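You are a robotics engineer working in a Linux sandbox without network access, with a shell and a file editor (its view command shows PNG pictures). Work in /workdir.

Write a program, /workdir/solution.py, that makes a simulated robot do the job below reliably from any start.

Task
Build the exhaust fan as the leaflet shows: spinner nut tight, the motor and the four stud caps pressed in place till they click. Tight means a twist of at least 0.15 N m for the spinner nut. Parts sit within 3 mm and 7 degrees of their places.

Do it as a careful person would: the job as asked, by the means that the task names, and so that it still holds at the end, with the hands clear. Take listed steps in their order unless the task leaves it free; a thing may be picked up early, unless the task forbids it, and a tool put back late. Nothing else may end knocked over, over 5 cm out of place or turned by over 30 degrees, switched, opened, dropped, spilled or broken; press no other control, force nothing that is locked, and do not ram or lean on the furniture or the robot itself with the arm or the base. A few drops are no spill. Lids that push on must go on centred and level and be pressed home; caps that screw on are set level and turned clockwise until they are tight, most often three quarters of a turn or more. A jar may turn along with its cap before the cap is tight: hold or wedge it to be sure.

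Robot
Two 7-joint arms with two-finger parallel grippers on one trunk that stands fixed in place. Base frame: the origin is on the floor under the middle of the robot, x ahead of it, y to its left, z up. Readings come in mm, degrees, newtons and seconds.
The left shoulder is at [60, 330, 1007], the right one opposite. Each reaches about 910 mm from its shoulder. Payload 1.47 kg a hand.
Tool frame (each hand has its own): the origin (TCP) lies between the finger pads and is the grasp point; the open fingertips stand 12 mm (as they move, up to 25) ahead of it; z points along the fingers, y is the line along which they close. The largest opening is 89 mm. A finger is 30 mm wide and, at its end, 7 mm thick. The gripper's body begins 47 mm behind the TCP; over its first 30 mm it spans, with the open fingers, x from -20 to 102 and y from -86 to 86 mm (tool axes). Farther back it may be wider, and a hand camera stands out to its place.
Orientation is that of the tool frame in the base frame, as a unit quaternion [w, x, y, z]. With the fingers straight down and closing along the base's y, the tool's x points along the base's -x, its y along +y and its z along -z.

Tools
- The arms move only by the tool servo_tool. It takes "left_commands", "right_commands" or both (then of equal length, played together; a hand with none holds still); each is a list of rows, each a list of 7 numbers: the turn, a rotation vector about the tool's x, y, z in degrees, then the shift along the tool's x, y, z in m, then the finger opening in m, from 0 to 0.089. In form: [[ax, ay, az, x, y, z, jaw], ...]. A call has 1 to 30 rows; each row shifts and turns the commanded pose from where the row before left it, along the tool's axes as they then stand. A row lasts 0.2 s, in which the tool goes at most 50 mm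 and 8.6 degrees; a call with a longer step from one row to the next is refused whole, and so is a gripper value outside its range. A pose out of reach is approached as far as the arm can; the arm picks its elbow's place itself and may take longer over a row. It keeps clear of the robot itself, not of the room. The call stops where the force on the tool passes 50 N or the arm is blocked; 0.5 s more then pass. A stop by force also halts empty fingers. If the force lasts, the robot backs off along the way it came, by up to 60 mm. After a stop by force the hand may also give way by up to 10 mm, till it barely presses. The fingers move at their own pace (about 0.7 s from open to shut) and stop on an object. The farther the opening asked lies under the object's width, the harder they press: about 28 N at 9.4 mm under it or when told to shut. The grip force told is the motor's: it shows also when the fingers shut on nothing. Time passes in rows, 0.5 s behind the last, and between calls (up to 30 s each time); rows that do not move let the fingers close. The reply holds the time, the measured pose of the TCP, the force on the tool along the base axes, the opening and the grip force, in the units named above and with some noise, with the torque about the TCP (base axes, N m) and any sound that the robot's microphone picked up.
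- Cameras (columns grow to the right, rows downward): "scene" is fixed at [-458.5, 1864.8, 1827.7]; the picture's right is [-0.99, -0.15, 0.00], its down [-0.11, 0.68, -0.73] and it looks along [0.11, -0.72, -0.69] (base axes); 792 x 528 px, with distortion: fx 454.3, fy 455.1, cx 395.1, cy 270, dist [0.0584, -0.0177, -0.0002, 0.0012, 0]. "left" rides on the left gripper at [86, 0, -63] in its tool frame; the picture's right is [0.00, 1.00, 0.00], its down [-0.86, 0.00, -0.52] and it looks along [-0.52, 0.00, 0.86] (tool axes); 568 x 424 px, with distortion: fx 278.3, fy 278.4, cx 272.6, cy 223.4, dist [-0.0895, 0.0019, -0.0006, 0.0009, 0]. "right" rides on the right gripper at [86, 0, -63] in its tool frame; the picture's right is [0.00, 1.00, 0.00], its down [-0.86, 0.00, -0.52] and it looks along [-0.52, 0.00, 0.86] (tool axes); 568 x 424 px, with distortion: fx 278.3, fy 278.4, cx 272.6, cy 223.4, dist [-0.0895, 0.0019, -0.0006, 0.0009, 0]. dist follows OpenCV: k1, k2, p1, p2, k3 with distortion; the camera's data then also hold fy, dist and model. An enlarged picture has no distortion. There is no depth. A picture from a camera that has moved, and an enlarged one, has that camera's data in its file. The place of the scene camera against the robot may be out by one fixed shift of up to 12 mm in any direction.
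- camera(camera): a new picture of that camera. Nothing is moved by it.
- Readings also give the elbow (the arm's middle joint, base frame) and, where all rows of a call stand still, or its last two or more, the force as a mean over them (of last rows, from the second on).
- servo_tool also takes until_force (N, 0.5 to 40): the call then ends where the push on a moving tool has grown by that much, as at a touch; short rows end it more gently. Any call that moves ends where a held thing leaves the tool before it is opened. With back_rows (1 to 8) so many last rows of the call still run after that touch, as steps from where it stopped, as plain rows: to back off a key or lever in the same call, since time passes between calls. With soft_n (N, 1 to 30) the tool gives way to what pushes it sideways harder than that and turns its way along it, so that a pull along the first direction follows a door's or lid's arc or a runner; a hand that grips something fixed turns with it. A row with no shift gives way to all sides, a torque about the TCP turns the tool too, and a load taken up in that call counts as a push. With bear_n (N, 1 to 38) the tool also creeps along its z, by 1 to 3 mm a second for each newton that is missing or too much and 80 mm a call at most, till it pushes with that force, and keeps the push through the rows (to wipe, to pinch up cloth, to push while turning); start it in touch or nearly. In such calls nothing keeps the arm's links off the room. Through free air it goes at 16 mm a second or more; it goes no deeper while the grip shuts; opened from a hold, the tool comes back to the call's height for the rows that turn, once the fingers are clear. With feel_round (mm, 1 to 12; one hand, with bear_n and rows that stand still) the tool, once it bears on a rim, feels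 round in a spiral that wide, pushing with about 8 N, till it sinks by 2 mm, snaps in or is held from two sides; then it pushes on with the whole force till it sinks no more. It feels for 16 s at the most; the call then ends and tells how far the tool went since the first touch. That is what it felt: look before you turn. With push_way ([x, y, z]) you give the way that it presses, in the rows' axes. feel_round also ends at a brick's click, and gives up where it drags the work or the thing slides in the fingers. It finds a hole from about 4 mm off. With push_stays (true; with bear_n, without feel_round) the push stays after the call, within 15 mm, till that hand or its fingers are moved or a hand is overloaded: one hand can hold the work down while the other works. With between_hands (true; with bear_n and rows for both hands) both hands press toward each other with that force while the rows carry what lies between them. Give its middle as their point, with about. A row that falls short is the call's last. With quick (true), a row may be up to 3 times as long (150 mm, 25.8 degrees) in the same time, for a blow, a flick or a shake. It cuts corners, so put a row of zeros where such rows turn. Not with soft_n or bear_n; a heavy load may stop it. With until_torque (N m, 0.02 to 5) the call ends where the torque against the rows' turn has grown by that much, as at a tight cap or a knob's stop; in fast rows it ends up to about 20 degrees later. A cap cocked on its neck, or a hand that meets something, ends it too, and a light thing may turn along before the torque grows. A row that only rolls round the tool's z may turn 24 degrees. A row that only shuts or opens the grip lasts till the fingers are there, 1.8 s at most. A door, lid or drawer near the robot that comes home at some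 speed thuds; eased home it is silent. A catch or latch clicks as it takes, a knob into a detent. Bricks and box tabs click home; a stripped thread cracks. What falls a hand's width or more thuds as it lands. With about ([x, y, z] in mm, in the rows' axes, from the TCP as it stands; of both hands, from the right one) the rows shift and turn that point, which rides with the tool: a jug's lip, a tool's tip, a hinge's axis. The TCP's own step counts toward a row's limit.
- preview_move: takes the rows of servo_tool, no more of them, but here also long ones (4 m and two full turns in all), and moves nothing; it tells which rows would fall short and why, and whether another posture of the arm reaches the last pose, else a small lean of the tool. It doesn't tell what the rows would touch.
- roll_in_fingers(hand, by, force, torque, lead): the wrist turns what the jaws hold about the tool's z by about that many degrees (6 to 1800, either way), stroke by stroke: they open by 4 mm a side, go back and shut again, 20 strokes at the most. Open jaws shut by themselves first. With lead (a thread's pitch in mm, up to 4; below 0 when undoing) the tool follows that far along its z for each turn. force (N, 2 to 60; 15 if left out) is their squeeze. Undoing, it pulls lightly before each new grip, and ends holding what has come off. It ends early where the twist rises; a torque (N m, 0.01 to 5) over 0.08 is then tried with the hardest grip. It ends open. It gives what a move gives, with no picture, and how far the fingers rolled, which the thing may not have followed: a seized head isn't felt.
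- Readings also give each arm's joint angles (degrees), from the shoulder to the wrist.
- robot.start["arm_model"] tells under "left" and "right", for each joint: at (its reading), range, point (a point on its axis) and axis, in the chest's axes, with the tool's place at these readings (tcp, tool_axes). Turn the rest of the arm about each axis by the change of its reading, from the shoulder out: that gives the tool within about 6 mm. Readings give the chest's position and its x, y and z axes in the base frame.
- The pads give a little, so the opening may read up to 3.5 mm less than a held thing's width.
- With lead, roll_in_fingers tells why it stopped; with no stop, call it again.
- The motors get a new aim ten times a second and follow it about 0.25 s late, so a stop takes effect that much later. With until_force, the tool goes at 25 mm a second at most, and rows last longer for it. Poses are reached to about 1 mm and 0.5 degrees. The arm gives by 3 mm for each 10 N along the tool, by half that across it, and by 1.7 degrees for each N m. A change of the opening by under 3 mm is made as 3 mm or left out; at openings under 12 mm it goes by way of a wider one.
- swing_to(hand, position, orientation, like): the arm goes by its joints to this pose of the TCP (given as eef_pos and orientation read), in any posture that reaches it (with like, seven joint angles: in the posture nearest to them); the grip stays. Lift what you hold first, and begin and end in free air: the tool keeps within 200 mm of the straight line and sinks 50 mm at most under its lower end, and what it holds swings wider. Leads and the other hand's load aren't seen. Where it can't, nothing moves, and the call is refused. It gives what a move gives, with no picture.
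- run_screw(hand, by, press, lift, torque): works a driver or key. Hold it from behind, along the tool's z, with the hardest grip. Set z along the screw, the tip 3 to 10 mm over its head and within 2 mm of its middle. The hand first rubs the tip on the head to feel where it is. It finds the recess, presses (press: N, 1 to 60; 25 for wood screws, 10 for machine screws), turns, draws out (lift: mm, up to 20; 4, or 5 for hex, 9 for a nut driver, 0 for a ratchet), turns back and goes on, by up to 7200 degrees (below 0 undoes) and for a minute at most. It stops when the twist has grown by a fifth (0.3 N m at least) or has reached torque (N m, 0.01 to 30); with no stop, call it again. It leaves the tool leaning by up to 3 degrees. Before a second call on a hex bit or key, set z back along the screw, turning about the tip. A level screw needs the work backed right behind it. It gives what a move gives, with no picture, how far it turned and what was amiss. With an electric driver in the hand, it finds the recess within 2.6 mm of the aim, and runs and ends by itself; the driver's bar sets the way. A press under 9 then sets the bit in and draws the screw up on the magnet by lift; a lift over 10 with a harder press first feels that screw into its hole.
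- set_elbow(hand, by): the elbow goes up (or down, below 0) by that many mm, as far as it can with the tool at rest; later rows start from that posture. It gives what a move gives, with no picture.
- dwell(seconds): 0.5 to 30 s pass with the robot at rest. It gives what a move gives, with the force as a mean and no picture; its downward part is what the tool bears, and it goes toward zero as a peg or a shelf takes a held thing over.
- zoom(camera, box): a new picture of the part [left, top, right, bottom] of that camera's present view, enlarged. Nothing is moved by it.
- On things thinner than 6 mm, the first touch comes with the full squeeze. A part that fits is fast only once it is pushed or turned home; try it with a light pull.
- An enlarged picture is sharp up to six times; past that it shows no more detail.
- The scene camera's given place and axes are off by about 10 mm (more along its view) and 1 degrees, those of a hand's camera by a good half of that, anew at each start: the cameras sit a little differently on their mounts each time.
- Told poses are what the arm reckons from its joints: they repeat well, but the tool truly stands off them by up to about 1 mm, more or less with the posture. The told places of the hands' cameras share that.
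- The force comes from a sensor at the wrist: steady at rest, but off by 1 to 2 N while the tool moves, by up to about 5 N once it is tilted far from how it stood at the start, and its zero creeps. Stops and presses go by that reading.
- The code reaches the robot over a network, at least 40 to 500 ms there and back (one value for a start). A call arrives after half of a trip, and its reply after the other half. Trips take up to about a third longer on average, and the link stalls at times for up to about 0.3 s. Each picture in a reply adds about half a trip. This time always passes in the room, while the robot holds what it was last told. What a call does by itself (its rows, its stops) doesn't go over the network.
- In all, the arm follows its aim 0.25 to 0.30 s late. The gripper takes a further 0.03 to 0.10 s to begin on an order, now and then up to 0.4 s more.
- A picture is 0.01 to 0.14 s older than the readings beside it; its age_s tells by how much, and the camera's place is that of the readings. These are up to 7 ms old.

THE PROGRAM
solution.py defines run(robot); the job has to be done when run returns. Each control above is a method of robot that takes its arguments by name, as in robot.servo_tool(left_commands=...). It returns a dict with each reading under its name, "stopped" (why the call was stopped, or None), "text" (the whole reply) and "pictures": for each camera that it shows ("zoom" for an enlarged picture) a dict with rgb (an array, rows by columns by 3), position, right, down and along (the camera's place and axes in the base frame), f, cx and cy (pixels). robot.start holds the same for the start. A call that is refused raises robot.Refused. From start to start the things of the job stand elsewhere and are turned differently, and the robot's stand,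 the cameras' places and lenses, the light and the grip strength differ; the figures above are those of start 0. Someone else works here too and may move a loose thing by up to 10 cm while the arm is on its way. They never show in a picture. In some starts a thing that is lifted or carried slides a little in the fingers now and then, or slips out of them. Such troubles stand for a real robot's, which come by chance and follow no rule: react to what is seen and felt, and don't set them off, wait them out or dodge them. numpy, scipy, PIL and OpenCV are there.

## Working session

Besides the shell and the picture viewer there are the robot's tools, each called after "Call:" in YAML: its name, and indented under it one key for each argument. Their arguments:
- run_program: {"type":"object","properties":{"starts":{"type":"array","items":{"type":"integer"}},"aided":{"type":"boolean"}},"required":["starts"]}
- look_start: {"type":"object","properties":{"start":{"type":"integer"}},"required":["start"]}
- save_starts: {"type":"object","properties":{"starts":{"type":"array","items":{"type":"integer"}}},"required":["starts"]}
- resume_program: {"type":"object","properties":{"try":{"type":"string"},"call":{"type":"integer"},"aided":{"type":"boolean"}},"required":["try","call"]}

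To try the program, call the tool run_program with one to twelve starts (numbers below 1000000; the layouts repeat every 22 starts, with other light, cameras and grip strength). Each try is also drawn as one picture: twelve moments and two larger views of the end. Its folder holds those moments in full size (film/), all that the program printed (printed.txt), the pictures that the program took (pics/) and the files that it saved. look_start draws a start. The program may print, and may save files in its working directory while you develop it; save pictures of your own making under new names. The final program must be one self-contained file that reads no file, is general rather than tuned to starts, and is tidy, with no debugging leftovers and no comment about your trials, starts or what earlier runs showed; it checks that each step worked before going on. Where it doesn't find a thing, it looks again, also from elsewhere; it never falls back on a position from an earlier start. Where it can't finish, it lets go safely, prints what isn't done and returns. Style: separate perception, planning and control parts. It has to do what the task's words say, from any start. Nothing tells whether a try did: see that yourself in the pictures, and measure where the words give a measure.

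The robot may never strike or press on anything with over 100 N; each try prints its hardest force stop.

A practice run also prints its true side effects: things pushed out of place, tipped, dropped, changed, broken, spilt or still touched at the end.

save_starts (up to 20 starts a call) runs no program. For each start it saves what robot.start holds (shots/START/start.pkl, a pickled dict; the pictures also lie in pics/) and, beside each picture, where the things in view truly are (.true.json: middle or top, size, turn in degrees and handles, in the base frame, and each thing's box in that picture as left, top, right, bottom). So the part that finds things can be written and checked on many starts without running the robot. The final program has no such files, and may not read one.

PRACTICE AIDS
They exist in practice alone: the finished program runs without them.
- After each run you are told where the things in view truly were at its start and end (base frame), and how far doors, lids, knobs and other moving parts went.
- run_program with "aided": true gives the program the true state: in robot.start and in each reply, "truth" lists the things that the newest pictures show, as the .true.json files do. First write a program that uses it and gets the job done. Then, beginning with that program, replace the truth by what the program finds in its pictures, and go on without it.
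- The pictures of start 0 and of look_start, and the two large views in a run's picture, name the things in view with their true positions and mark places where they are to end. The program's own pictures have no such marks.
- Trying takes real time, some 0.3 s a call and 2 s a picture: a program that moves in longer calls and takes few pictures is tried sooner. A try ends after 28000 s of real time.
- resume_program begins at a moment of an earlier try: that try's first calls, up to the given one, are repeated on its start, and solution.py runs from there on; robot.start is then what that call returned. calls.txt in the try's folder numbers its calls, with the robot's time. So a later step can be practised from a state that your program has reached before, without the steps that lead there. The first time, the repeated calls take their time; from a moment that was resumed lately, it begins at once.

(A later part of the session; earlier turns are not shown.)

View /tmp/v.png

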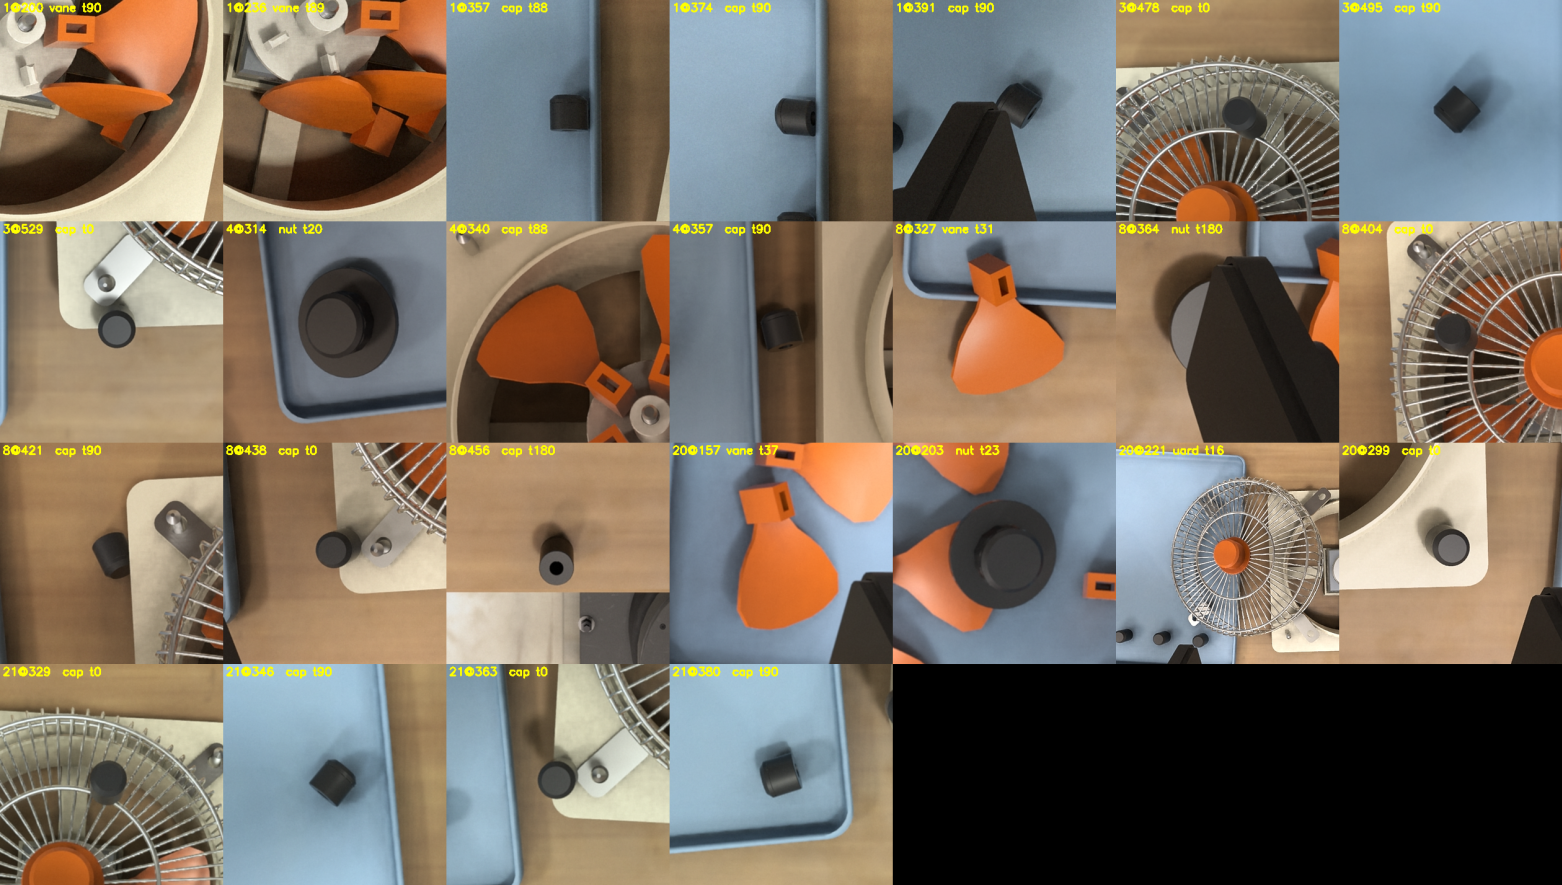

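```bash
cd /workdir; wc -l src/*.py; cat /tmp/mk.sh; cat src/00_head.py src/10_geometry.py src/15_robot.py src/20_shapes.py src/25_parts.py
```

```text
   22 src/00_head.py
   74 src/10_geometry.py
   26 src/15_robot.py
  106 src/20_shapes.py
  154 src/25_parts.py
  316 src/30_fit.py
  209 src/35_scene.py
  110 src/40_survey.py
  233 src/50_plan.py
  179 src/60_control.py
  404 src/70_job.py
 1833 total
cd /workdir; cat src/*.py > /tmp/full.py; python -m pyflakes /tmp/full.py 2>/dev/null; awk 'length>120{print FILENAME": "FNR}' src/*.py; wc -l /tmp/full.py
"""Builds the exhaust fan of the leaflet with a two-armed robot.

The right hand fetches what the left cannot reach; the left hand fits the motor, hub,
five vanes, spinner nut, guard and four caps, in that order. Every pose is measured by
fitting a model of the part to enlarged pictures of the hand cameras, which are first
calibrated on the robot's own fingers.

Units: millimetres, degrees, newtons. Poses are 4 x 4 matrices in the base frame.
"""
from collections import Counter
from contextlib import suppress
from copy import copy
from dataclasses import dataclass
from functools import cached_property, lru_cache
from itertools import product

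import cv2
import numpy as np
from scipy.linalg import block_diag
from scipy.spatial import cKDTree
from scipy.spatial.transform import Rotation


# ======================================================================================
# Geometry
# ======================================================================================

UP = np.array([0.0, 0.0, 1.0])


def pose(position=(0, 0, 0), yaw=0.0, axes=None):
    matrix = np.eye(4)
    matrix[:3, :3] = rotation(UP * yaw) if axes is None else axes
    matrix[:3, 3] = position
    return matrix


def rotation(vector):
    return Rotation.from_rotvec(vector, degrees=True).as_matrix()


def rotation_vector(matrix):
    return Rotation.from_matrix(matrix[:3, :3]).as_rotvec(degrees=True)


def inverse(matrix):
    return pose(-matrix[:3, :3].T @ matrix[:3, 3], axes=matrix[:3, :3].T)


def carry(matrix, points):
    return np.asarray(points, float) @ matrix[:3, :3].T + matrix[:3, 3]


def shifted(matrix, by):
    return pose(matrix[:3, 3] + by, axes=matrix[:3, :3])


def yaw_of(matrix):
    return np.degrees(np.arctan2(matrix[1, 0] - matrix[0, 1], matrix[0, 0] + matrix[1, 1]))


def level(matrix):
    return pose(matrix[:3, 3], yaw_of(matrix))


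def settled(matrix):
    """A pose without the slight lean that comes from measuring."""
    return level(matrix) if lean_of(matrix) < 6 else matrix


def lean_of(matrix):
    return np.degrees(np.arccos(np.clip(matrix[2, 2], -1, 1)))


def wrap(angle, period=360.0):
    return (angle + period / 2) % period - period / 2


def direction(angle):
    return np.array([np.cos(np.radians(angle)), np.sin(np.radians(angle)), 0.0])


def bearing(vector):
    return np.degrees(np.arctan2(vector[1], vector[0]))


def unit(vectors):
    return vectors / np.maximum(np.linalg.norm(vectors, axis=-1, keepdims=True), 1e-12)


def flat_distance(a, b):
    return float(np.hypot(a[0] - b[0], a[1] - b[1]))


def nearby(points, centre, radius):
    return points[np.hypot(*(points[:, :2] - centre[:2]).T) < radius]


# ======================================================================================
# The robot's build
# ======================================================================================

SHOULDERS = {"left": np.array([60.0, 330.0, 1007.0]), "right": np.array([60.0, -330.0, 1007.0])}
ELBOW_UP = [0, 15, 0, 105, 0, 40, 0]
FULL_OPENING = 89.0
FINGER_HALF_WIDTH = 15.8
CAMERA_PITCH = 31.12
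CAMERA_IN_TOOL = pose([86, 0, -63], axes=rotation([0, -CAMERA_PITCH, 0]) @ rotation([0, 0, 90]))


def tip_reach(opening):
    """How far the fingertips stand ahead of the TCP; they swing on 55 mm links."""
    return np.sqrt(55 ** 2 - (opening / 2 - 9) ** 2) - 30


def attitude(heading, tilt=0.0):
    """Tool axes with the camera's side toward `heading` and the fingers tilted that way from straight down."""
    return rotation(UP * heading) @ rotation([0, -tilt, 0]) @ np.diag([1.0, -1.0, -1.0])


def heading_of(tool):
    return bearing(tool[:3, 1]) + 90

# ======================================================================================
# Perception: shapes
# ======================================================================================

class Loft:
    """A surface through rings of points, each counter-clockwise; it rises outside and sinks inside."""

    def __init__(self, rings, bottom=True, top=True):
        rings = np.asarray(rings, float)
        after = np.roll(rings, -1, axis=1)
        a, b, c, d = rings[:-1], after[:-1], after[1:], rings[1:]
        facing = unit(np.cross(c - a, d - b))
        triangles = [np.stack(t, axis=2).reshape(-1, 3, 3) for t in ((a, b, c), (a, c, d))]
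        ends = []
        for ring, following, closed, sign, band in ((rings[0], after[0], bottom, -1, facing[0]),
                                                    (rings[-1], after[-1], top, 1, facing[-1])):
            middle = np.broadcast_to(ring.mean(axis=0), ring.shape)
            normal = sign * unit(np.cross(ring - middle, following - middle).sum(axis=0))
            ends.append(np.broadcast_to(normal, ring.shape) if closed else band)
            if closed:
                triangles.append(np.stack([middle, ring, following], axis=1))
        bands = np.concatenate([ends[0][None], facing, ends[1][None]])
        self.triangles = np.concatenate(triangles)
        self.edges = np.concatenate([
            np.stack([rings, after, bands[:-1], bands[1:]], axis=2).reshape(-1, 4, 3),
            np.stack([a, d, np.roll(facing, 1, axis=1), facing], axis=2).reshape(-1, 4, 3)])

    def placed(self, matrix):
        self.triangles = carry(matrix, self.triangles)
        self.edges = np.concatenate([carry(matrix, self.edges[:, :2]),
                                     self.edges[:, 2:] @ matrix[:3, :3].T], axis=1)
        return self


class Shape:
    """Triangles that hide things, and points along the edges that can show in a picture.

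    `blanks` are rough surfaces that hide and take up room but whose edges are not looked for.
    """

    def __init__(self, lofts, spacing=1.0, blanks=(), dark=False):
        self.dark = dark
        self.triangles = np.concatenate([loft.triangles for loft in (*lofts, *blanks)])
        self.edges = np.concatenate([loft.edges for loft in lofts])
        start, end, first, second = self.edges.transpose(1, 0, 2)
        length = np.linalg.norm(end - start, axis=1)
        counts = np.diff(np.floor(np.r_[0, np.cumsum(length)] / spacing + 0.5)).astype(int)
        self.edge = np.repeat(np.arange(len(counts)), counts)
        self.share = np.concatenate([(np.arange(n) + 0.5) / n for n in counts if n])
        self.points = (start[self.edge] + (end - start)[self.edge] * self.share[:, None])
        self.tangents = unit(end - start)[self.edge]
        self.faces = first[self.edge], second[self.edge]
        self.sharp = (first * second).sum(axis=1)[self.edge] < np.cos(np.radians(33))
        self.corners = np.unique(self.triangles.reshape(-1, 3).round(1), axis=0)
        self.cloud = self.surface_cloud()

    def surface_cloud(self, spacing=2.5):
        clouds = [self.corners]
        for triangle in self.triangles:
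            count = int(np.linalg.norm(triangle - np.roll(triangle, 1, axis=0), axis=1).max() / spacing) + 1
            i, j = np.triu_indices(count + 1)
            clouds.append(np.c_[i, j - i, count - j] / count @ triangle)
        cloud = np.vstack(clouds)
        cloud = cloud[np.argsort(-cloud[:, 2], kind="stable")]
        return cloud[np.unique(np.round(cloud / spacing), axis=0, return_index=True)[1]]

    def shown(self, eye):
        """Indices of the edge points that lie on an outline or a crease as seen from `eye`."""
        first, second = (((eye - self.points) * normal).sum(axis=1) > 0 for normal in self.faces)
        return np.flatnonzero((first != second) | (self.sharp & first))

    def hides(self, eye, points):
        """Whether the shape stands between `eye` and each of the points."""
        a, b, c = (self.triangles - eye).transpose(1, 0, 2).astype(np.float32)
        sight = (points - eye).astype(np.float32)
        sides = [sight @ np.cross(p, q).T for p, q in ((a, b), (b, c), (c, a))]
        volume = (a * np.cross(b, c)).sum(axis=1)
        sides = [side * np.sign(volume) for side in sides]
        short = 1 - 0.4 / np.linalg.norm(sight, axis=1, keepdims=True)
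        inside = (sides[0] > 0) & (sides[1] > 0) & (sides[2] > 0)
        return (inside & (np.abs(volume) < sum(sides) * short)).any(axis=1)


def circle(radius, z, sides=36, turn=0.0):
    angles = np.radians(turn + np.arange(sides) * 360 / sides)
    return np.c_[radius * np.cos(angles), radius * np.sin(angles), np.full(sides, z)]


def oblong(half_x, half_y, z, corner=0.0):
    signs = ((1, 1), (-1, 1), (-1, -1), (1, -1))
    if not corner:
        return np.array([[sx * half_x, sy * half_y, z] for sx, sy in signs])
    return np.array([[sx * (half_x - corner), sy * (half_y - corner), z] + corner * direction(90 * i + step)
                     for i, (sx, sy) in enumerate(signs) for step in (0, 22.5, 45, 67.5, 90)])


def turned(profile, sides=36, turn=0.0, **ends):
    """A body of revolution from (radius, height) pairs."""
    return Loft([circle(radius, z, sides, turn) for radius, z in profile], **ends)


def boxed(profile, corner=0.0, **ends):
    """A square-cut body from (half length, half width, height) triples."""
    return Loft([oblong(x, y, z, corner) for x, y, z in profile], **ends)



def finger_shape():
    """One finger, with its origin in the middle of the gripping face's tip."""
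    upright = pose(axes=rotation([-90, 0, 0]))

    def slab(half_width, corner, tip, length, inner, outer):
        faces = [(half_width, length / 2, inner), (half_width, length / 2, outer)]
        return boxed(faces, corner).placed(pose([0, 0, tip - length / 2]) @ upright)

    return Shape([slab(14.6, 2.9, -1.05, 37.3, 0, 2), slab(15.8, 3.2, -0.2, 39.4, 2, 6.9),
                  slab(7.8, 5.0, -8.35, 45, 6.9, 13.85)], 0.7, dark=True,
                 blanks=[slab(15, 0, -39, 60, 3, 26), slab(12, 0, -50, 50, 26, 45)])


RING_RADIUS = 78.7


def frame_shape():
    open_ends = dict(bottom=False, top=False)
    lofts = [boxed([(96, 96, 1), (98, 98, 1), (98, 98, 26), (81, 81, 26)], 10, **open_ends),
             turned([(79.5, 43.75), (77.2, 43.75), (77.2, 0.5)], 48, **open_ends),
             boxed([(29.95, 29.95, 4), (29.95, 29.95, 12), (27.8, 27.8, 12), (26.3, 26.3, 10.3), (26.3, 26.3, 4)],
                   bottom=False)]
    for turn in (0, 90, 180, 270):
        lofts.append(turned([(3, 26), (3, 36.6), (0.8, 39)], 16).placed(pose(yaw=turn) @ pose([77, 77, 0])))
        lofts.append(boxed([(24, 7.95, 0.5), (24, 7.95, 3.55)]).placed(pose(yaw=turn) @ pose([54, 0, 0])))
    return Shape(lofts, 1.5, blanks=[turned([(80.2, 26), (80.2, 43.6), (79.5, 43.6)], 24, **open_ends)])


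def motor_shape():
    return Shape([boxed([(26, 26, 0), (26, 26, 18.5), (24.5, 24.5, 20)]),
                  turned([(22, 20), (22, 22.5), (20.5, 24)]), turned([(6, 24), (6, 25)], 16),
                  turned([(2.95, 25), (2.95, 55), (2, 56)], 16)], 0.8)


def hub_shape():
    tabs = [boxed([(4, 1.72, 4), (4, 1.72, 15.15), (2.93, 0.63, 16.3)]).placed(pose(yaw=turn) @ pose([20, 0, 0]))
            for turn in range(0, 360, 72)]
    return Shape([turned([(28, 0.6), (28, 4)], 48),
                  turned([(8, 4), (8, 22), (3.25, 22), (3.25, 4)], 24, top=False), *tabs], 0.6)


def vane_shape():
    high = np.array([(7, 5, 13.8), (13.75, 7.9, 15.45), (25.65, 17.85, 17.85), (39.9, 25, 18),
                     (48.15, 23, 17.25), (52.15, 15.05, 14.7), (54, 7.1, 12.2)])
    low = high * [1, -1, -1] + UP * 19.8
    return Shape([boxed([(4.17, 1.89, 0), (7.5, 5.3, 0), (7.5, 5.3, 18), (4.17, 1.89, 18), (4.17, 1.89, 0)],
                        bottom=False, top=False),
                  Loft([[a, b, b - UP * 1.75, a - UP * 1.75] for a, b in zip(high, low)], bottom=False)], 0.6)


def nut_shape():
    return Shape([turned([(24, 0.1), (24, 3.55)], 48), turned([(13.65, 3.55), (13.65, 15.9), (11.6, 18)])],
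                 0.7, dark=True)


def knob_lofts():
    return [turned([(19, 47), (19, 49)]), turned([(14, 49), (14, 61.8), (12, 64)])]


def guard_shape():
    lofts = knob_lofts()
    for turn in (45, 135, 225, 315):
        lofts.append(boxed([(17.15, 8.4, 0), (17.15, 8.4, 0.8)], 4.7).placed(pose(yaw=turn) @ pose([100.9, 0, 0])))
        lofts.append(turned([(3.62, 0.82), (3.6, 0.82), (3.6, 0.81)], 20, bottom=False, top=False)
                     .placed(pose(yaw=turn) @ pose([108.9, 0, 0])))
    return Shape(lofts, 0.8, blanks=[turned([(86, 0), (86, 24), (81.5, 46.5), (19, 46.5)], 24, bottom=False)])


def cap_shape():
    return Shape([turned([(8, 0), (8, 13), (6, 15)])], 0.4, dark=True)


@dataclass(frozen=True)
class Grip:
    """A way to hold a part, in the part's frame."""

    width: float
    floor: float                # the height of the fingers' lowest point
    turns: tuple = (0,)         # headings of the tool
    centre: float = 0.0         # where the fingertips stand along the part's x
    steepest: int = 40          # the most that the fingers may be tilted
    flaw: float = 0.0           # how much less sure it is than the part's best grip


@dataclass(frozen=True, eq=False)
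class Kind:
    name: str
    shape: Shape
    colour: tuple
    symmetry: int               # the turn after which it looks the same; 0 if it is round
    grips: tuple = ()
    fallen: tuple = ()          # rotation vectors from upright to the other ways it can lie
    rest: tuple = (np.eye(4),)  # how it settles on bare table, from upright

    @property
    def height(self):
        return self.shape.corners[:, 2].max()

    @property
    def alike(self):
        """Turns about its axis that change nothing."""
        return [pose(yaw=turn) for turn in range(0, 360, self.symmetry or 15)]


# Colours are ranges of warmth against the table's.
BLUE, GREY, CREAM, WOOD, ORANGE = (-1.3, -0.67), (-0.67, -0.36), (-0.4, -0.15), (-0.17, 0.2), (0.25, 3.0)

FINGER = finger_shape()
KNOB = Shape(knob_lofts())
FRAME = Kind("frame", frame_shape(), CREAM, 90)
MOTOR = Kind("motor", motor_shape(), GREY, 90, (Grip(52, 3), Grip(52, 8, flaw=0.5)), ((90, 0, 0), (122, 0, 0)))
HUB = Kind("hub", hub_shape(), GREY, 72,
           (Grip(44.4, 5.5, (90, 270), 1.8, 10), Grip(46.7, 5.5, (0, 180), 5.8, flaw=0.7)),
           ((180, 0, 0), (-89, 124, 0), (104, 35, 0)))
VANE = Kind("vane", vane_shape(), ORANGE, 360,
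            tuple(Grip(10.6, floor, (0, 180), centre, flaw=floor / 8 - (centre + 9.5) / 3)
                  for floor in (3, 11) for centre in (-9.5, -13, -16.5)),
            ((-17.7, 11.5, 0), (83, -35, 0)),
            (pose([7.5, 5.3, 0], axes=rotation([-17.7, 11.5, 0])) @ pose([-7.5, -5.3, 0]),))
NUT = Kind("spinner nut", nut_shape(), GREY, 0, (Grip(27, 5),), ((180, 0, 0), (134, 0, 0)))
GUARD = Kind("guard", guard_shape(), ORANGE, 90, (Grip(28, 50.5, (-30, -15, 0, 15, 30), steepest=30),))
CAP = Kind("stud cap", cap_shape(), GREY, 0,
           tuple(Grip(16, 2.5, centre=centre, flaw=centre / 20) for centre in (0, 5, 9)), ((180, 0, 0), (90, 0, 0)))


@dataclass(frozen=True, eq=False)
class Socket:
    """Where a part goes on its host; heights count from the part's final place."""

    name: str
    kind: Kind
    host: Kind
    place: np.ndarray
    entry: float                # where the part first meets its host
    caught: float               # under which it can no longer miss its way
    release: float              # where the fingers let go
    steepest: int               # the most that the fingers may be tilted there
    thumb: Grip = None          # where the fingertips press the part home
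    fastening: str = None       # "click" or "screw"


SOCKETS = [
    Socket("motor", MOTOR, FRAME, pose(UP * 4), 8, 5, 1.2, 10, Grip(16, 24, steepest=10), "click"),
    Socket("hub", HUB, MOTOR, pose(UP * 25), 31, 24, 0, 10, Grip(9, 22, steepest=0)),
    *(Socket(f"vane {k + 1}", VANE, HUB, pose(yaw=72 * k) @ pose([20, 0, 4]), 12.3, 8.8, 7.4, 0,
             Grip(0, 18, (0, 180), 4, 0)) for k in range(5)),
    Socket("spinner nut", NUT, HUB, pose(UP * 21), 10, 8, 3, 0, fastening="screw"),
    Socket("guard", GUARD, FRAME, pose(UP * 26), 18, 8, 0, 30, Grip(0, 64, steepest=20)),
    *(Socket(f"stud cap {k + 1}", CAP, FRAME, pose(yaw=90 * k) @ pose([77, 77, 27.5]), 11.5, 10, 7, 40,
             Grip(0, 15, steepest=35), "click") for k in range(4)),
]
```

```bash
cd /workdir; cat src/30_fit.py src/35_scene.py
```

```text
# ======================================================================================
# Perception: fitting shapes to pictures
# ======================================================================================

EDGE_FLOOR = 3.0
TRUSTED_POINTS = 60
SWELL = 0.06
FINE_REACHES, WIDE_REACHES = (8, 5, 3, 2.5), (14, 10, 7, 5, 3, 2.5)
MOUNT_SLACK = np.array([8, 8, 8, 0.7, 0.7, 0.7])


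class View:
    """An undistorted picture of a hand camera."""

    BINS = 8

    def __init__(self, picture, mount, gap):
        self.rgb = picture["rgb"]
        self.f = picture["f"]
        self.centre = np.array([picture["cx"], picture["cy"]])
        axes = Rotation.from_matrix(np.c_[picture["right"], picture["down"], picture["along"]])
        self.told = pose(picture["position"], axes=axes.as_matrix())
        self.mount = mount
        self.tool = self.told @ inverse(CAMERA_IN_TOOL)
        self.fingers = [Body(FINGER, self.tool @ pose(yaw=side) @ pose([0, gap / 2, tip_reach(gap)]))
                        for side in (0, 180)]
        self.size = np.array(self.rgb.shape[1::-1])
        self.image = cv2.GaussianBlur(np.float32(self.rgb), (0, 0), 0.8)
        self._maps = {}

    @property
    def camera(self):
        return self.told @ self.mount.error

    def project(self, points):
        local = carry(inverse(self.camera), points)
        return self.f * local[..., :2] / np.maximum(local[..., 2:], 1.0) + self.centre

    def sight(self, pixels):
        slopes = (np.asarray(pixels, float) - self.centre) / self.f
        return np.concatenate([slopes, np.ones(slopes.shape[:-1] + (1,))], axis=-1) @ self.camera[:3, :3].T

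    def on_level(self, pixels, z):
        """Where the sight lines through pixels meet the level z."""
        eye, sight = self.camera[:3, 3], self.sight(pixels)
        return eye + sight * (z - eye[2]) / np.minimum(sight[..., 2:], -1e-3)

    def scale_at(self, point):
        """Pixels per millimetre at a point."""
        return self.f / max(carry(inverse(self.camera), point)[2], 1.0)

    def inside(self, pixels, margin=3):
        return np.all((pixels >= margin) & (pixels <= self.size - 1 - margin), axis=-1)

    def may_hide(self, body, points):
        corners = body.corners
        near, far = self.project(corners), self.project(points)
        apart = (near.min(axis=0) > far.max(axis=0)).any() or (near.max(axis=0) < far.min(axis=0)).any()
        return not apart and corners[:, 2].max() > points[:, 2].min()

    def cover(self, bodies):
        """The pixels that bodies take up."""
        mask = np.zeros(self.size[::-1], np.uint8)
        for body in bodies:
            corners = self.project(carry(body.pose, body.shape.triangles))
            for triangle in np.int32(np.clip(corners, -4000, 4000) * 8):
                cv2.fillConvexPoly(mask, triangle, 1, shift=3)
        return mask

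    @cached_property
    def warmth(self):
        """The log of red over blue, which shadows hardly change."""
        return np.log((self.image[..., 0] + 4) / (self.image[..., 2] + 4))

    def shows(self, colour):
        """The pixels of a colour, given as a range of warmth against the table's."""
        low, high = np.add(colour, self.mount.wood_warmth)
        return (self.warmth > low) & (self.warmth < high)

    def sample(self, image, pixels):
        u, v = np.clip(np.round(pixels), 0, self.size - 1).astype(int).T
        return image[v, u]

    def edge_maps(self, shrink):
        """How clearly an edge runs through each pixel, for each direction of its normal."""
        if shrink not in self._maps:
            image = cv2.resize(self.image, None, fx=1 / shrink, fy=1 / shrink, interpolation=cv2.INTER_AREA)
            dx, dy = (cv2.Sobel(image, cv2.CV_32F, *order, scale=1 / 8) for order in ((1, 0), (0, 1)))
            xx, xy, yy = (dx * dx).mean(axis=2), (dx * dy).mean(axis=2), (dy * dy).mean(axis=2)
            strength = np.sqrt(xx + yy)
            floor = max(1.5, 3.0 * float(np.median(strength)))
            clear = strength ** 2 / (strength ** 2 + floor ** 2)
            maps = []
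            for angle in np.arange(self.BINS) * 2 * np.pi / self.BINS:
                along = ((xx - yy) * np.cos(angle) + 2 * xy * np.sin(angle)) / (xx + yy + 1e-6)
                agree = clear * np.clip(along, 0, 1) ** 2
                maps.append(cv2.GaussianBlur(np.float32(agree), (0, 0), 0.7))
            self._maps[shrink] = np.array(maps)
        return self._maps[shrink]

    def profiles(self, pixels, normals, reach):
        """The colour change along each normal, at half-pixel steps out to `reach`; it counts more in the dark."""
        steps = np.arange(-reach - 0.5, reach + 0.6, 0.5)
        tangents = normals @ [[0, 1], [-1, 0]]
        lines = 0
        for side in (-1.5, 0.0, 1.5):
            at = np.float32((pixels + side * tangents)[:, None] + normals[:, None] * steps[:, None])
            lines = lines + cv2.remap(self.image, at[..., 0], at[..., 1], cv2.INTER_LINEAR,
                                      borderMode=cv2.BORDER_REPLICATE) / 3
        gain = np.sqrt(150 / np.clip(lines.mean(axis=(1, 2)) + 10, 30, 150))
        return steps[1:-1], np.sqrt(((lines[:, 2:] - lines[:, :-2]) ** 2).mean(axis=2)) * gain[:, None]


class Mount:
    """How a camera truly sits on its hand, against the place that the robot tells, and its colour cast."""

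    def __init__(self):
        self.error = np.eye(4)
        self.wood_warmth = None


class Body:
    """A shape at a pose. `slack` is how far it may be from there: three shifts, then three turns.

    The slack's axes are those of the base, turned about the vertical by `heading`.
    """

    def __init__(self, shape, place, slack=None, heading=0.0):
        self.shape, self.pose, self.prior = shape, place, place
        self.support = 0.0
        self.stiffness = None
        if slack is not None:
            axes = np.kron(np.eye(2), rotation(UP * heading))
            self.stiffness = axes @ np.diag(np.power(slack, -2.0)) @ axes.T

    @property
    def corners(self):
        return carry(self.pose, self.shape.corners)


class Outline:
    """The edge points of a body that show in a view; of a dark body, a rough outline holds only the silhouette."""

    def __init__(self, view, body, others=(), rough=False):
        self.view, self.body = view, body
        place, eye = body.pose, view.camera[:3, 3]
        index = body.shape.shown(carry(inverse(place), eye))
        points = carry(place, body.shape.points[index])
        keep = view.inside(view.project(points))
        index, points = index[keep], points[keep]
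        for other in {id(b): b for b in (body, *others, *view.fingers)}.values():
            if len(points) and view.may_hide(other, points):
                back = inverse(other.pose)
                keep = ~other.shape.hides(carry(back, eye), carry(back, points))
                index, points = index[keep], points[keep]
        self.index = index
        self.update()
        if rough and body.shape.dark and len(index):
            cover = view.cover([body])
            sides = [view.sample(cover, self.pixels + reach * self.normals) for reach in (-2.5, 2.5)]
            self.index = index[sides[0] != sides[1]]
            self.update()

    def update(self):
        place, shape = self.body.pose, self.body.shape
        self.points = carry(place, shape.points[self.index])
        self.pixels = self.view.project(self.points)
        run = self.view.project(self.points + 0.1 * shape.tangents[self.index] @ place[:3, :3].T) - self.pixels
        self.normals = unit(run) @ [[0, 1], [-1, 0]]

    def match(self, reach):
        """Offsets along the normals to the nearest clear edges of the picture, with weights."""
        steps, change = self.view.profiles(self.pixels, self.normals, reach)
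        middle = change[:, 1:-1]
        peaks = (middle >= change[:, :-2]) & (middle > change[:, 2:])
        clear = middle ** 2 / (middle ** 2 + EDGE_FLOOR ** 2)
        merit = peaks * clear * middle ** 0.25 * np.exp(-2 * (steps[1:-1] / reach) ** 2)
        best, rows = merit.argmax(axis=1), np.arange(len(merit))
        low, top, high = (change[rows, best + k] for k in range(3))
        fine = 0.25 * (high - low) / np.maximum(2 * top - low - high, 1e-6)
        return steps[best + 1] + np.clip(fine, -0.3, 0.3), (clear * peaks)[rows, best]

    def pull(self):
        """How far each point's pixel goes along its normal for a shift of the point in space."""
        camera = self.view.camera
        local = carry(inverse(camera), self.points)
        slope = np.c_[self.normals, -(self.normals * local[:, :2]).sum(axis=1) / local[:, 2]]
        return (slope * self.view.f / local[:, 2:]) @ camera[:3, :3].T

    def swell(self):
        """How far each pixel goes along its normal when blur and glare make the body look larger."""
        outward = unit(self.pixels - self.pixels.mean(axis=0))
        return (outward * self.normals).sum(axis=1) * SWELL * self.view.scale_at(self.points.mean(axis=0))


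def nudged(place, step):
    return pose(place[:3, 3] + step[:3], axes=rotation(step[3:]) @ place[:3, :3])


def departure(place, start):
    return np.r_[place[:3, 3] - start[:3, 3], rotation_vector(place[:3, :3] @ start[:3, :3].T)]


def refine(sights, reaches=FINE_REACHES, mount=None):
    """Moves the bodies with slack (and the camera's mount) till their edges lie on those of the pictures.

    `sights` holds (view, bodies to fit, bodies that may hide them).
    """
    bodies = list({id(b): b for _, fitted, _ in sights for b in fitted}.values())
    free = [b for b in bodies if b.stiffness is not None]
    column = {id(b): 6 * i for i, b in enumerate(free)}
    stiffness = block_diag(*[b.stiffness for b in free], *([np.diag(MOUNT_SLACK ** -2.0)] if mount else []))
    for reach in reaches:
        outlines = [Outline(view, body, [b for b in (*fitted, *hiding) if b is not body], rough=reach > 3)
                    for view, fitted, hiding in sights for body in fitted]
        outlines = [o for o in outlines if len(o.index) > 5]
        for _ in range(3):
            off = [departure(b.pose, b.prior) for b in free]
            off = np.concatenate(off + ([departure(mount.error, np.eye(4))] if mount else []))
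            normal, target = stiffness.copy(), -stiffness @ off
            tally = {id(b): np.zeros(2) for b in bodies}
            for outline in outlines:
                outline.update()
                view, body = outline.view, outline.body
                offsets, clear = outline.match(reach)
                tally[id(body)] += (clear * (np.abs(offsets) < 1.5)).sum(), len(clear)
                weights = clear / (1 + (offsets / (0.3 * reach)) ** 2) ** 2
                weights *= min(1.0, TRUSTED_POINTS / len(weights))
                pull, rows = outline.pull(), np.zeros((len(offsets), len(off)))
                if id(body) in column:
                    arm, at = outline.points - body.pose[:3, 3], column[id(body)]
                    rows[:, at:at + 6] = np.c_[pull, np.radians(np.cross(arm, pull))]
                if mount:
                    arm, axes = outline.points - view.camera[:3, 3], view.told[:3, :3]
                    rows[:, -6:] = -np.c_[pull @ axes, np.radians(np.cross(arm, pull) @ axes)]
                swell = outline.swell()
                shared = rows.T @ (weights * swell) / (weights @ swell ** 2 + 1)
                normal += rows.T @ (rows * weights[:, None]) - np.outer(shared, rows.T @ (weights * swell))
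                target += rows.T @ (weights * offsets) - shared * (weights * swell @ offsets)
            step = np.linalg.solve(normal, target)
            for body in free:
                body.pose = nudged(body.pose, step[column[id(body)]:][:6])
            if mount:
                mount.error = nudged(mount.error, step[-6:])
    for body in bodies:
        found, total = tally[id(body)]
        body.support = found / max(total, 20)


def best_shift(outlines, radius, shrink):
    """The shift in the picture, within `radius` pixels, that puts outlines on the most edges."""
    span = int(np.ceil(radius / shrink))
    padded = np.pad(outlines[0].view.edge_maps(shrink), ((0, 0), (span, span + 1), (span, span + 1)))
    pixels, normals = np.vstack([o.pixels for o in outlines]), np.vstack([o.normals for o in outlines])
    every = max(1, len(pixels) // 300)
    cells = np.round((pixels[::every] + 0.5) / shrink - 0.5).astype(int)
    bins = np.round(np.arctan2(normals[::every, 1], normals[::every, 0]) / np.pi * View.BINS).astype(int)
    score = np.zeros((2 * span + 1,) * 2, np.float32)
    for (u, v), k in zip(cells, bins % View.BINS):
        score += padded[k, v:v + 2 * span + 1, u:u + 2 * span + 1]
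    grid = np.arange(-span, span + 1)
    score *= grid[:, None] ** 2 + grid ** 2 <= span ** 2
    v, u = np.unravel_index(score.argmax(), score.shape)
    return score[v, u] / max(len(cells), 20), np.array([u - span, v - span]) * float(shrink)


def slid(view, place, middle, shift):
    """A pose slid along the level so that its point `middle` moves by `shift` in the picture."""
    return shifted(place, view.on_level(view.project(middle) + shift, middle[2]) - middle)


def best_match(view, bodies, radius, hiding=(), tries=3, reaches=FINE_REACHES):
    """Slides each body up to `radius` onto the picture's edges, refines the most promising and gives the best."""
    for body in bodies:
        centre = body.corners.mean(axis=0)
        scale = view.scale_at(centre)
        outline = Outline(view, body, hiding, rough=True)
        if len(outline.index) > 15:
            body.support, shift = best_shift([outline], radius * scale, int(np.clip(round(scale / 2), 1, 4)))
            body.pose = slid(view, body.pose, centre, shift)
    promising = sorted(bodies, key=lambda body: -body.support)[:tries]
    for body in promising:
        refine([(view, [body], hiding)], reaches)
    return max(promising, key=lambda body: body.support)


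def register(view, body, radius, variants=(np.eye(4),), hiding=()):
    """Fits a body that may lie up to `radius` from its pose, starting from each variant of that pose."""
    centre = body.shape.corners.mean(axis=0)
    guesses = [copy(body) for _ in variants]
    for guess, variant in zip(guesses, variants):
        guess.pose = body.pose @ pose(centre) @ variant @ pose(-centre)
    return best_match(view, guesses, radius, hiding)


def variations(turns=(0,), lifts=(0,), pitches=(0,), axis=(0, 1, 0)):
    return [pose(UP * lift, axes=rotation(np.multiply(axis, pitch)) @ rotation(UP * turn))
            for turn in turns for lift in lifts for pitch in pitches]


def calibrate(views):
    """Finds the camera's mount from pictures of the fingers; tells whether they then fit."""
    view, mount = views[0], views[0].mount
    guesses = []
    for depth in np.arange(-27, 28, 3):
        mount.error = pose(UP * depth)
        scale = view.scale_at(carry(view.tool, UP * 10))
        score, shift = best_shift([Outline(view, finger, rough=True) for finger in view.fingers], 20 * scale, 2)
        guesses.append((score, pose([*(-shift / scale), depth])))
    results = []
    for _, mount.error in sorted(guesses, key=lambda guess: -guess[0])[:4]:
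        refine([(v, v.fingers, []) for v in views], WIDE_REACHES, mount)
        results.append((np.mean([finger.support for v in views for finger in v.fingers]), mount.error))
    support, mount.error = max(results, key=lambda result: result[0])
    return support > 0.5


# ======================================================================================
# Perception: what is known of the scene, and close looks at it
# ======================================================================================

GOOD_FIT, FAIR_FIT = 0.5, 0.35
SPINNING = (HUB, GUARD)     # parts that can turn about their axis in the fingers, where that shows
USUAL_TABLE = 740.0         # where the first look expects the table's top, which is then measured


class Setback(Exception):
    """Something is not as expected; the job takes stock and goes on from what it then sees."""


class Chart:
    """Where bare table and trays were seen."""

    STEP = 4.0
    TRAY_FLOOR, TRAY_RIM = 4.0, 14.0
    CELLS = np.stack(np.meshgrid(np.arange(360, 960, STEP), np.arange(-640, 780, STEP), indexing="ij"), axis=-1)

    def __init__(self):
        self.bare, self.blue = np.zeros((2, *self.CELLS.shape[:2]), np.uint8)
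        self.trays = []

    def add(self, view, table):
        clear = cv2.dilate(view.cover(view.fingers), np.ones((9, 9))) == 0
        for seen, colour, z in ((self.bare, WOOD, table), (self.blue, BLUE, table + 10)):
            pixels = view.project(np.insert(self.CELLS.reshape(-1, 2), 2, z, axis=1))
            found = view.sample(view.shows(colour) & clear, pixels) & view.inside(pixels)
            seen |= cv2.medianBlur(np.uint8(found).reshape(seen.shape), 3)
        count, labels = cv2.connectedComponents(self.blue)
        patches = [self.CELLS[labels == label] for label in range(1, count)]
        self.trays = [cv2.boxPoints(cv2.minAreaRect(np.float32(patch))) for patch in patches if len(patch) > 700]

    def rims(self, table):
        sides = [np.linspace(a, b, 110) for tray in self.trays for a, b in zip(tray, np.roll(tray, 1, axis=0))]
        return np.insert(np.vstack([np.zeros((0, 2)), *sides]), 2, table + self.TRAY_RIM, axis=1)

    def floor_at(self, point):
        spot = float(point[0]), float(point[1])
        return self.TRAY_FLOOR * any(cv2.pointPolygonTest(tray, spot, False) > 0 for tray in self.trays)

    def on_table(self, point):
        top = cv2.morphologyEx(self.bare | self.blue, cv2.MORPH_OPEN, np.ones((11, 11)))
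        outline = cv2.convexHull(np.float32(self.CELLS[top > 0])) if top.any() else None
        return outline is not None and cv2.pointPolygonTest(outline, (float(point[0]), float(point[1])), False) > 0

    def free_spots(self):
        """Rows of x, y and the radius of bare table around them."""
        room = cv2.distanceTransform(np.pad(self.bare, 1), cv2.DIST_L2, 5)[1:-1, 1:-1] * self.STEP
        return np.c_[self.CELLS[room > 0], room[room > 0]]


class Part:
    """A part that lies loose or, once it has a socket, rides on its host; `local` is its pose there."""

    def __init__(self, kind, place):
        self.kind, self.shape = kind, kind.shape
        self.host = self.socket = None
        self.local = place
        self.checked = False        # seen in its place
        self.fast = False           # clicked or tight
        self.efforts = 0            # how often it was pressed or turned
        self.faulty = False         # given up on

    @property
    def pose(self):
        return self.local if self.host is None else self.host.pose @ self.local

    @property
    def position(self):
        return self.pose[:3, 3]

    @property
    def corners(self):
        return carry(self.pose, self.shape.corners)

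    def come_loose(self, place):
        self.host, self.socket, self.local = None, None, place
        self.checked = self.fast = self.faulty = False
        self.efforts = 0


class Scene:
    def __init__(self):
        self.parts = []
        self.table = USUAL_TABLE
        self.chart = Chart()

    @property
    def frame(self):
        return self.first(FRAME)

    def first(self, kind):
        return next((part for part in self.parts if part.kind is kind), None)

    def occupant(self, socket):
        return next((part for part in self.parts if part.socket is socket), None)

    def loose(self, kind):
        return [part for part in self.parts if part.kind is kind and part.socket is None]

    def fitted(self, kind):
        return [part for part in self.parts if part.kind is kind and part.socket]

    def missing(self):
        """The kinds of which not all parts are known."""
        needed = [socket.kind for socket in SOCKETS]
        return [kind for kind in dict.fromkeys(needed)
                if sum(part.kind is kind for part in self.parts) < needed.count(kind)]

    def knows(self, point, kinds):
        """Whether a loose part of one of the kinds is known to lie at a point."""
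        return any(flat_distance(point, part.corners.mean(axis=0)) < 12 for kind in kinds for part in self.loose(kind))

    def forget_loose(self):
        self.parts = [part for part in self.parts if part.kind is FRAME or part.socket]
        self.chart = Chart()

    def note(self, part, body, least=GOOD_FIT):
        """Takes over where a part was seen. The fan moves as a whole, and only the hub turns in it."""
        if body.support < least:
            raise Setback(f"the {part.kind.name} is not seen where it should be")
        if part.host is None and part.kind is not FRAME:
            part.local = body.pose
            return
        if part.kind in (FRAME, HUB):
            part.local = part.local @ pose(yaw=yaw_of(body.pose) - yaw_of(part.pose))
        self.frame.local = shifted(self.frame.local, (body.pose[:3, 3] - part.position) * [1, 1, part.kind is FRAME])
        self.table = self.frame.position[2]

    def others(self, *left_out):
        return [part for part in self.parts if part not in left_out]

    def obstacles(self, *left_out):
        return np.vstack([self.chart.rims(self.table),
                          *(carry(part.pose, part.shape.cloud) for part in self.others(*left_out))])

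    def landing(self, view, pixel, height):
        """Where a point seen at a pixel lies if it is `height` over whatever is under it."""
        obstacles = self.obstacles()
        for z in np.arange(self.table + 90, self.table - 1, -2.0):
            point = view.on_level(pixel, z + height)
            ground = nearby(obstacles, point, 5)[:, 2].max(initial=self.table + self.chart.floor_at(point))
            if z <= ground + 1:
                break
        return view.on_level(pixel, ground + height if z > ground - 3 else z + height)


def sight_frame(hand, frame, hiding):
    body = Body(frame.shape, frame.pose, (8, 8, 3, 0.3, 0.3, 5))
    return register(hand.look(body.corners, 10), body, 8, variations((-4, -2, 0, 2, 4)), hiding)


def sight_standing(hand, part, hiding, radius):
    """Fits a part that stands upright within `radius` of its known pose."""
    body = Body(part.shape, part.pose, (radius, radius, 3, 1.5, 1.5, 8))
    view = hand.look(body.corners, 0.7 * radius)
    turns = (-6, -3, 0, 3, 6) if part.kind.symmetry else (0,)
    return register(view, body, radius, variations(turns, (-5, -2.5, 0, 2.5, 5)), hiding)


def sight_closely(hand, part, hiding):
    body = Body(part.shape, part.pose, (1.5, 1.5, 0.5, 1, 1, 2))
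    return register(hand.look(body.corners, 4), body, 2, hiding=hiding)


def sight_held(hand, part, hold):
    """Fits the part in the fingers, where it may have slid down, tipped and turned."""
    corners = carry(hand.pose @ inverse(hold), part.shape.corners)
    view = hand.look(np.vstack([corners, corners - UP * 8]), 3)
    place = view.tool @ inverse(hold)
    body = Body(part.shape, place, (1.0, 0.5, 4, 1.5, 4, 4 if part.kind in SPINNING else 1.5), heading_of(view.tool))
    body = register(view, body, 3, variations(lifts=(-10, -7.5, -5, -2.5, 0), pitches=(-6, 0, 6), axis=hold[:3, 1]))
    return register(view, body, 1, variations(np.arange(-15, 16, 1.5))) if part.kind in SPINNING else body


def turn_of_vanes(view, scene):
    """How far the hub has turned from its known pose, by where its vanes show."""
    hub, vanes = scene.first(HUB), scene.fitted(VANE)
    clear = view.cover([*scene.loose(VANE), *scene.loose(NUT), *view.fingers]) == 0
    points = np.vstack([carry(vane.local, VANE.shape.cloud) for vane in vanes])
    orange, turns, shares = view.shows(ORANGE), np.arange(-36, 36, 0.5), []
    for turn in turns:
        pixels = view.project(carry(hub.pose @ pose(yaw=turn), points))
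        seen = view.inside(pixels) & view.sample(clear, pixels)
        shares.append(view.sample(orange, pixels)[seen].sum() / (seen.sum() + 5))
    return turns[np.convolve(shares, np.hanning(13), "same").argmax()]


def fit_host(view, host, scene):
    """Fits a part of the fan that takes another; the hub may have turned and tipped on its shaft."""
    tip, twist, turns = 0.3, 1.5, (0,)
    if host.kind is HUB:
        tip, twist, turns = 1.5, 10, range(-32, 37, 4)
        if scene.fitted(VANE):
            host.local = host.local @ pose(yaw=turn_of_vanes(view, scene))
            twist, turns = (6, range(-8, 9, 4)) if len(scene.fitted(VANE)) < 5 else (0.1, (0,))
    body = Body(host.shape, host.pose, (3, 3, 0.7, tip, tip, twist))
    return register(view, body, 5, variations(turns, (-1.5, 0, 1.5)), scene.others(host))


def fit_seated(view, part, hiding):
    """Fits a part that is somewhere on its way into its socket."""
    body = Body(part.shape, part.pose, (1, 1, 6, 4, 4, 5))
    lifts, droops = np.arange(0, part.socket.entry, 2.5), (0, 5) if part.kind is VANE else (0,)
    return register(view, body, 2, variations(lifts=lifts, pitches=droops), hiding)
```

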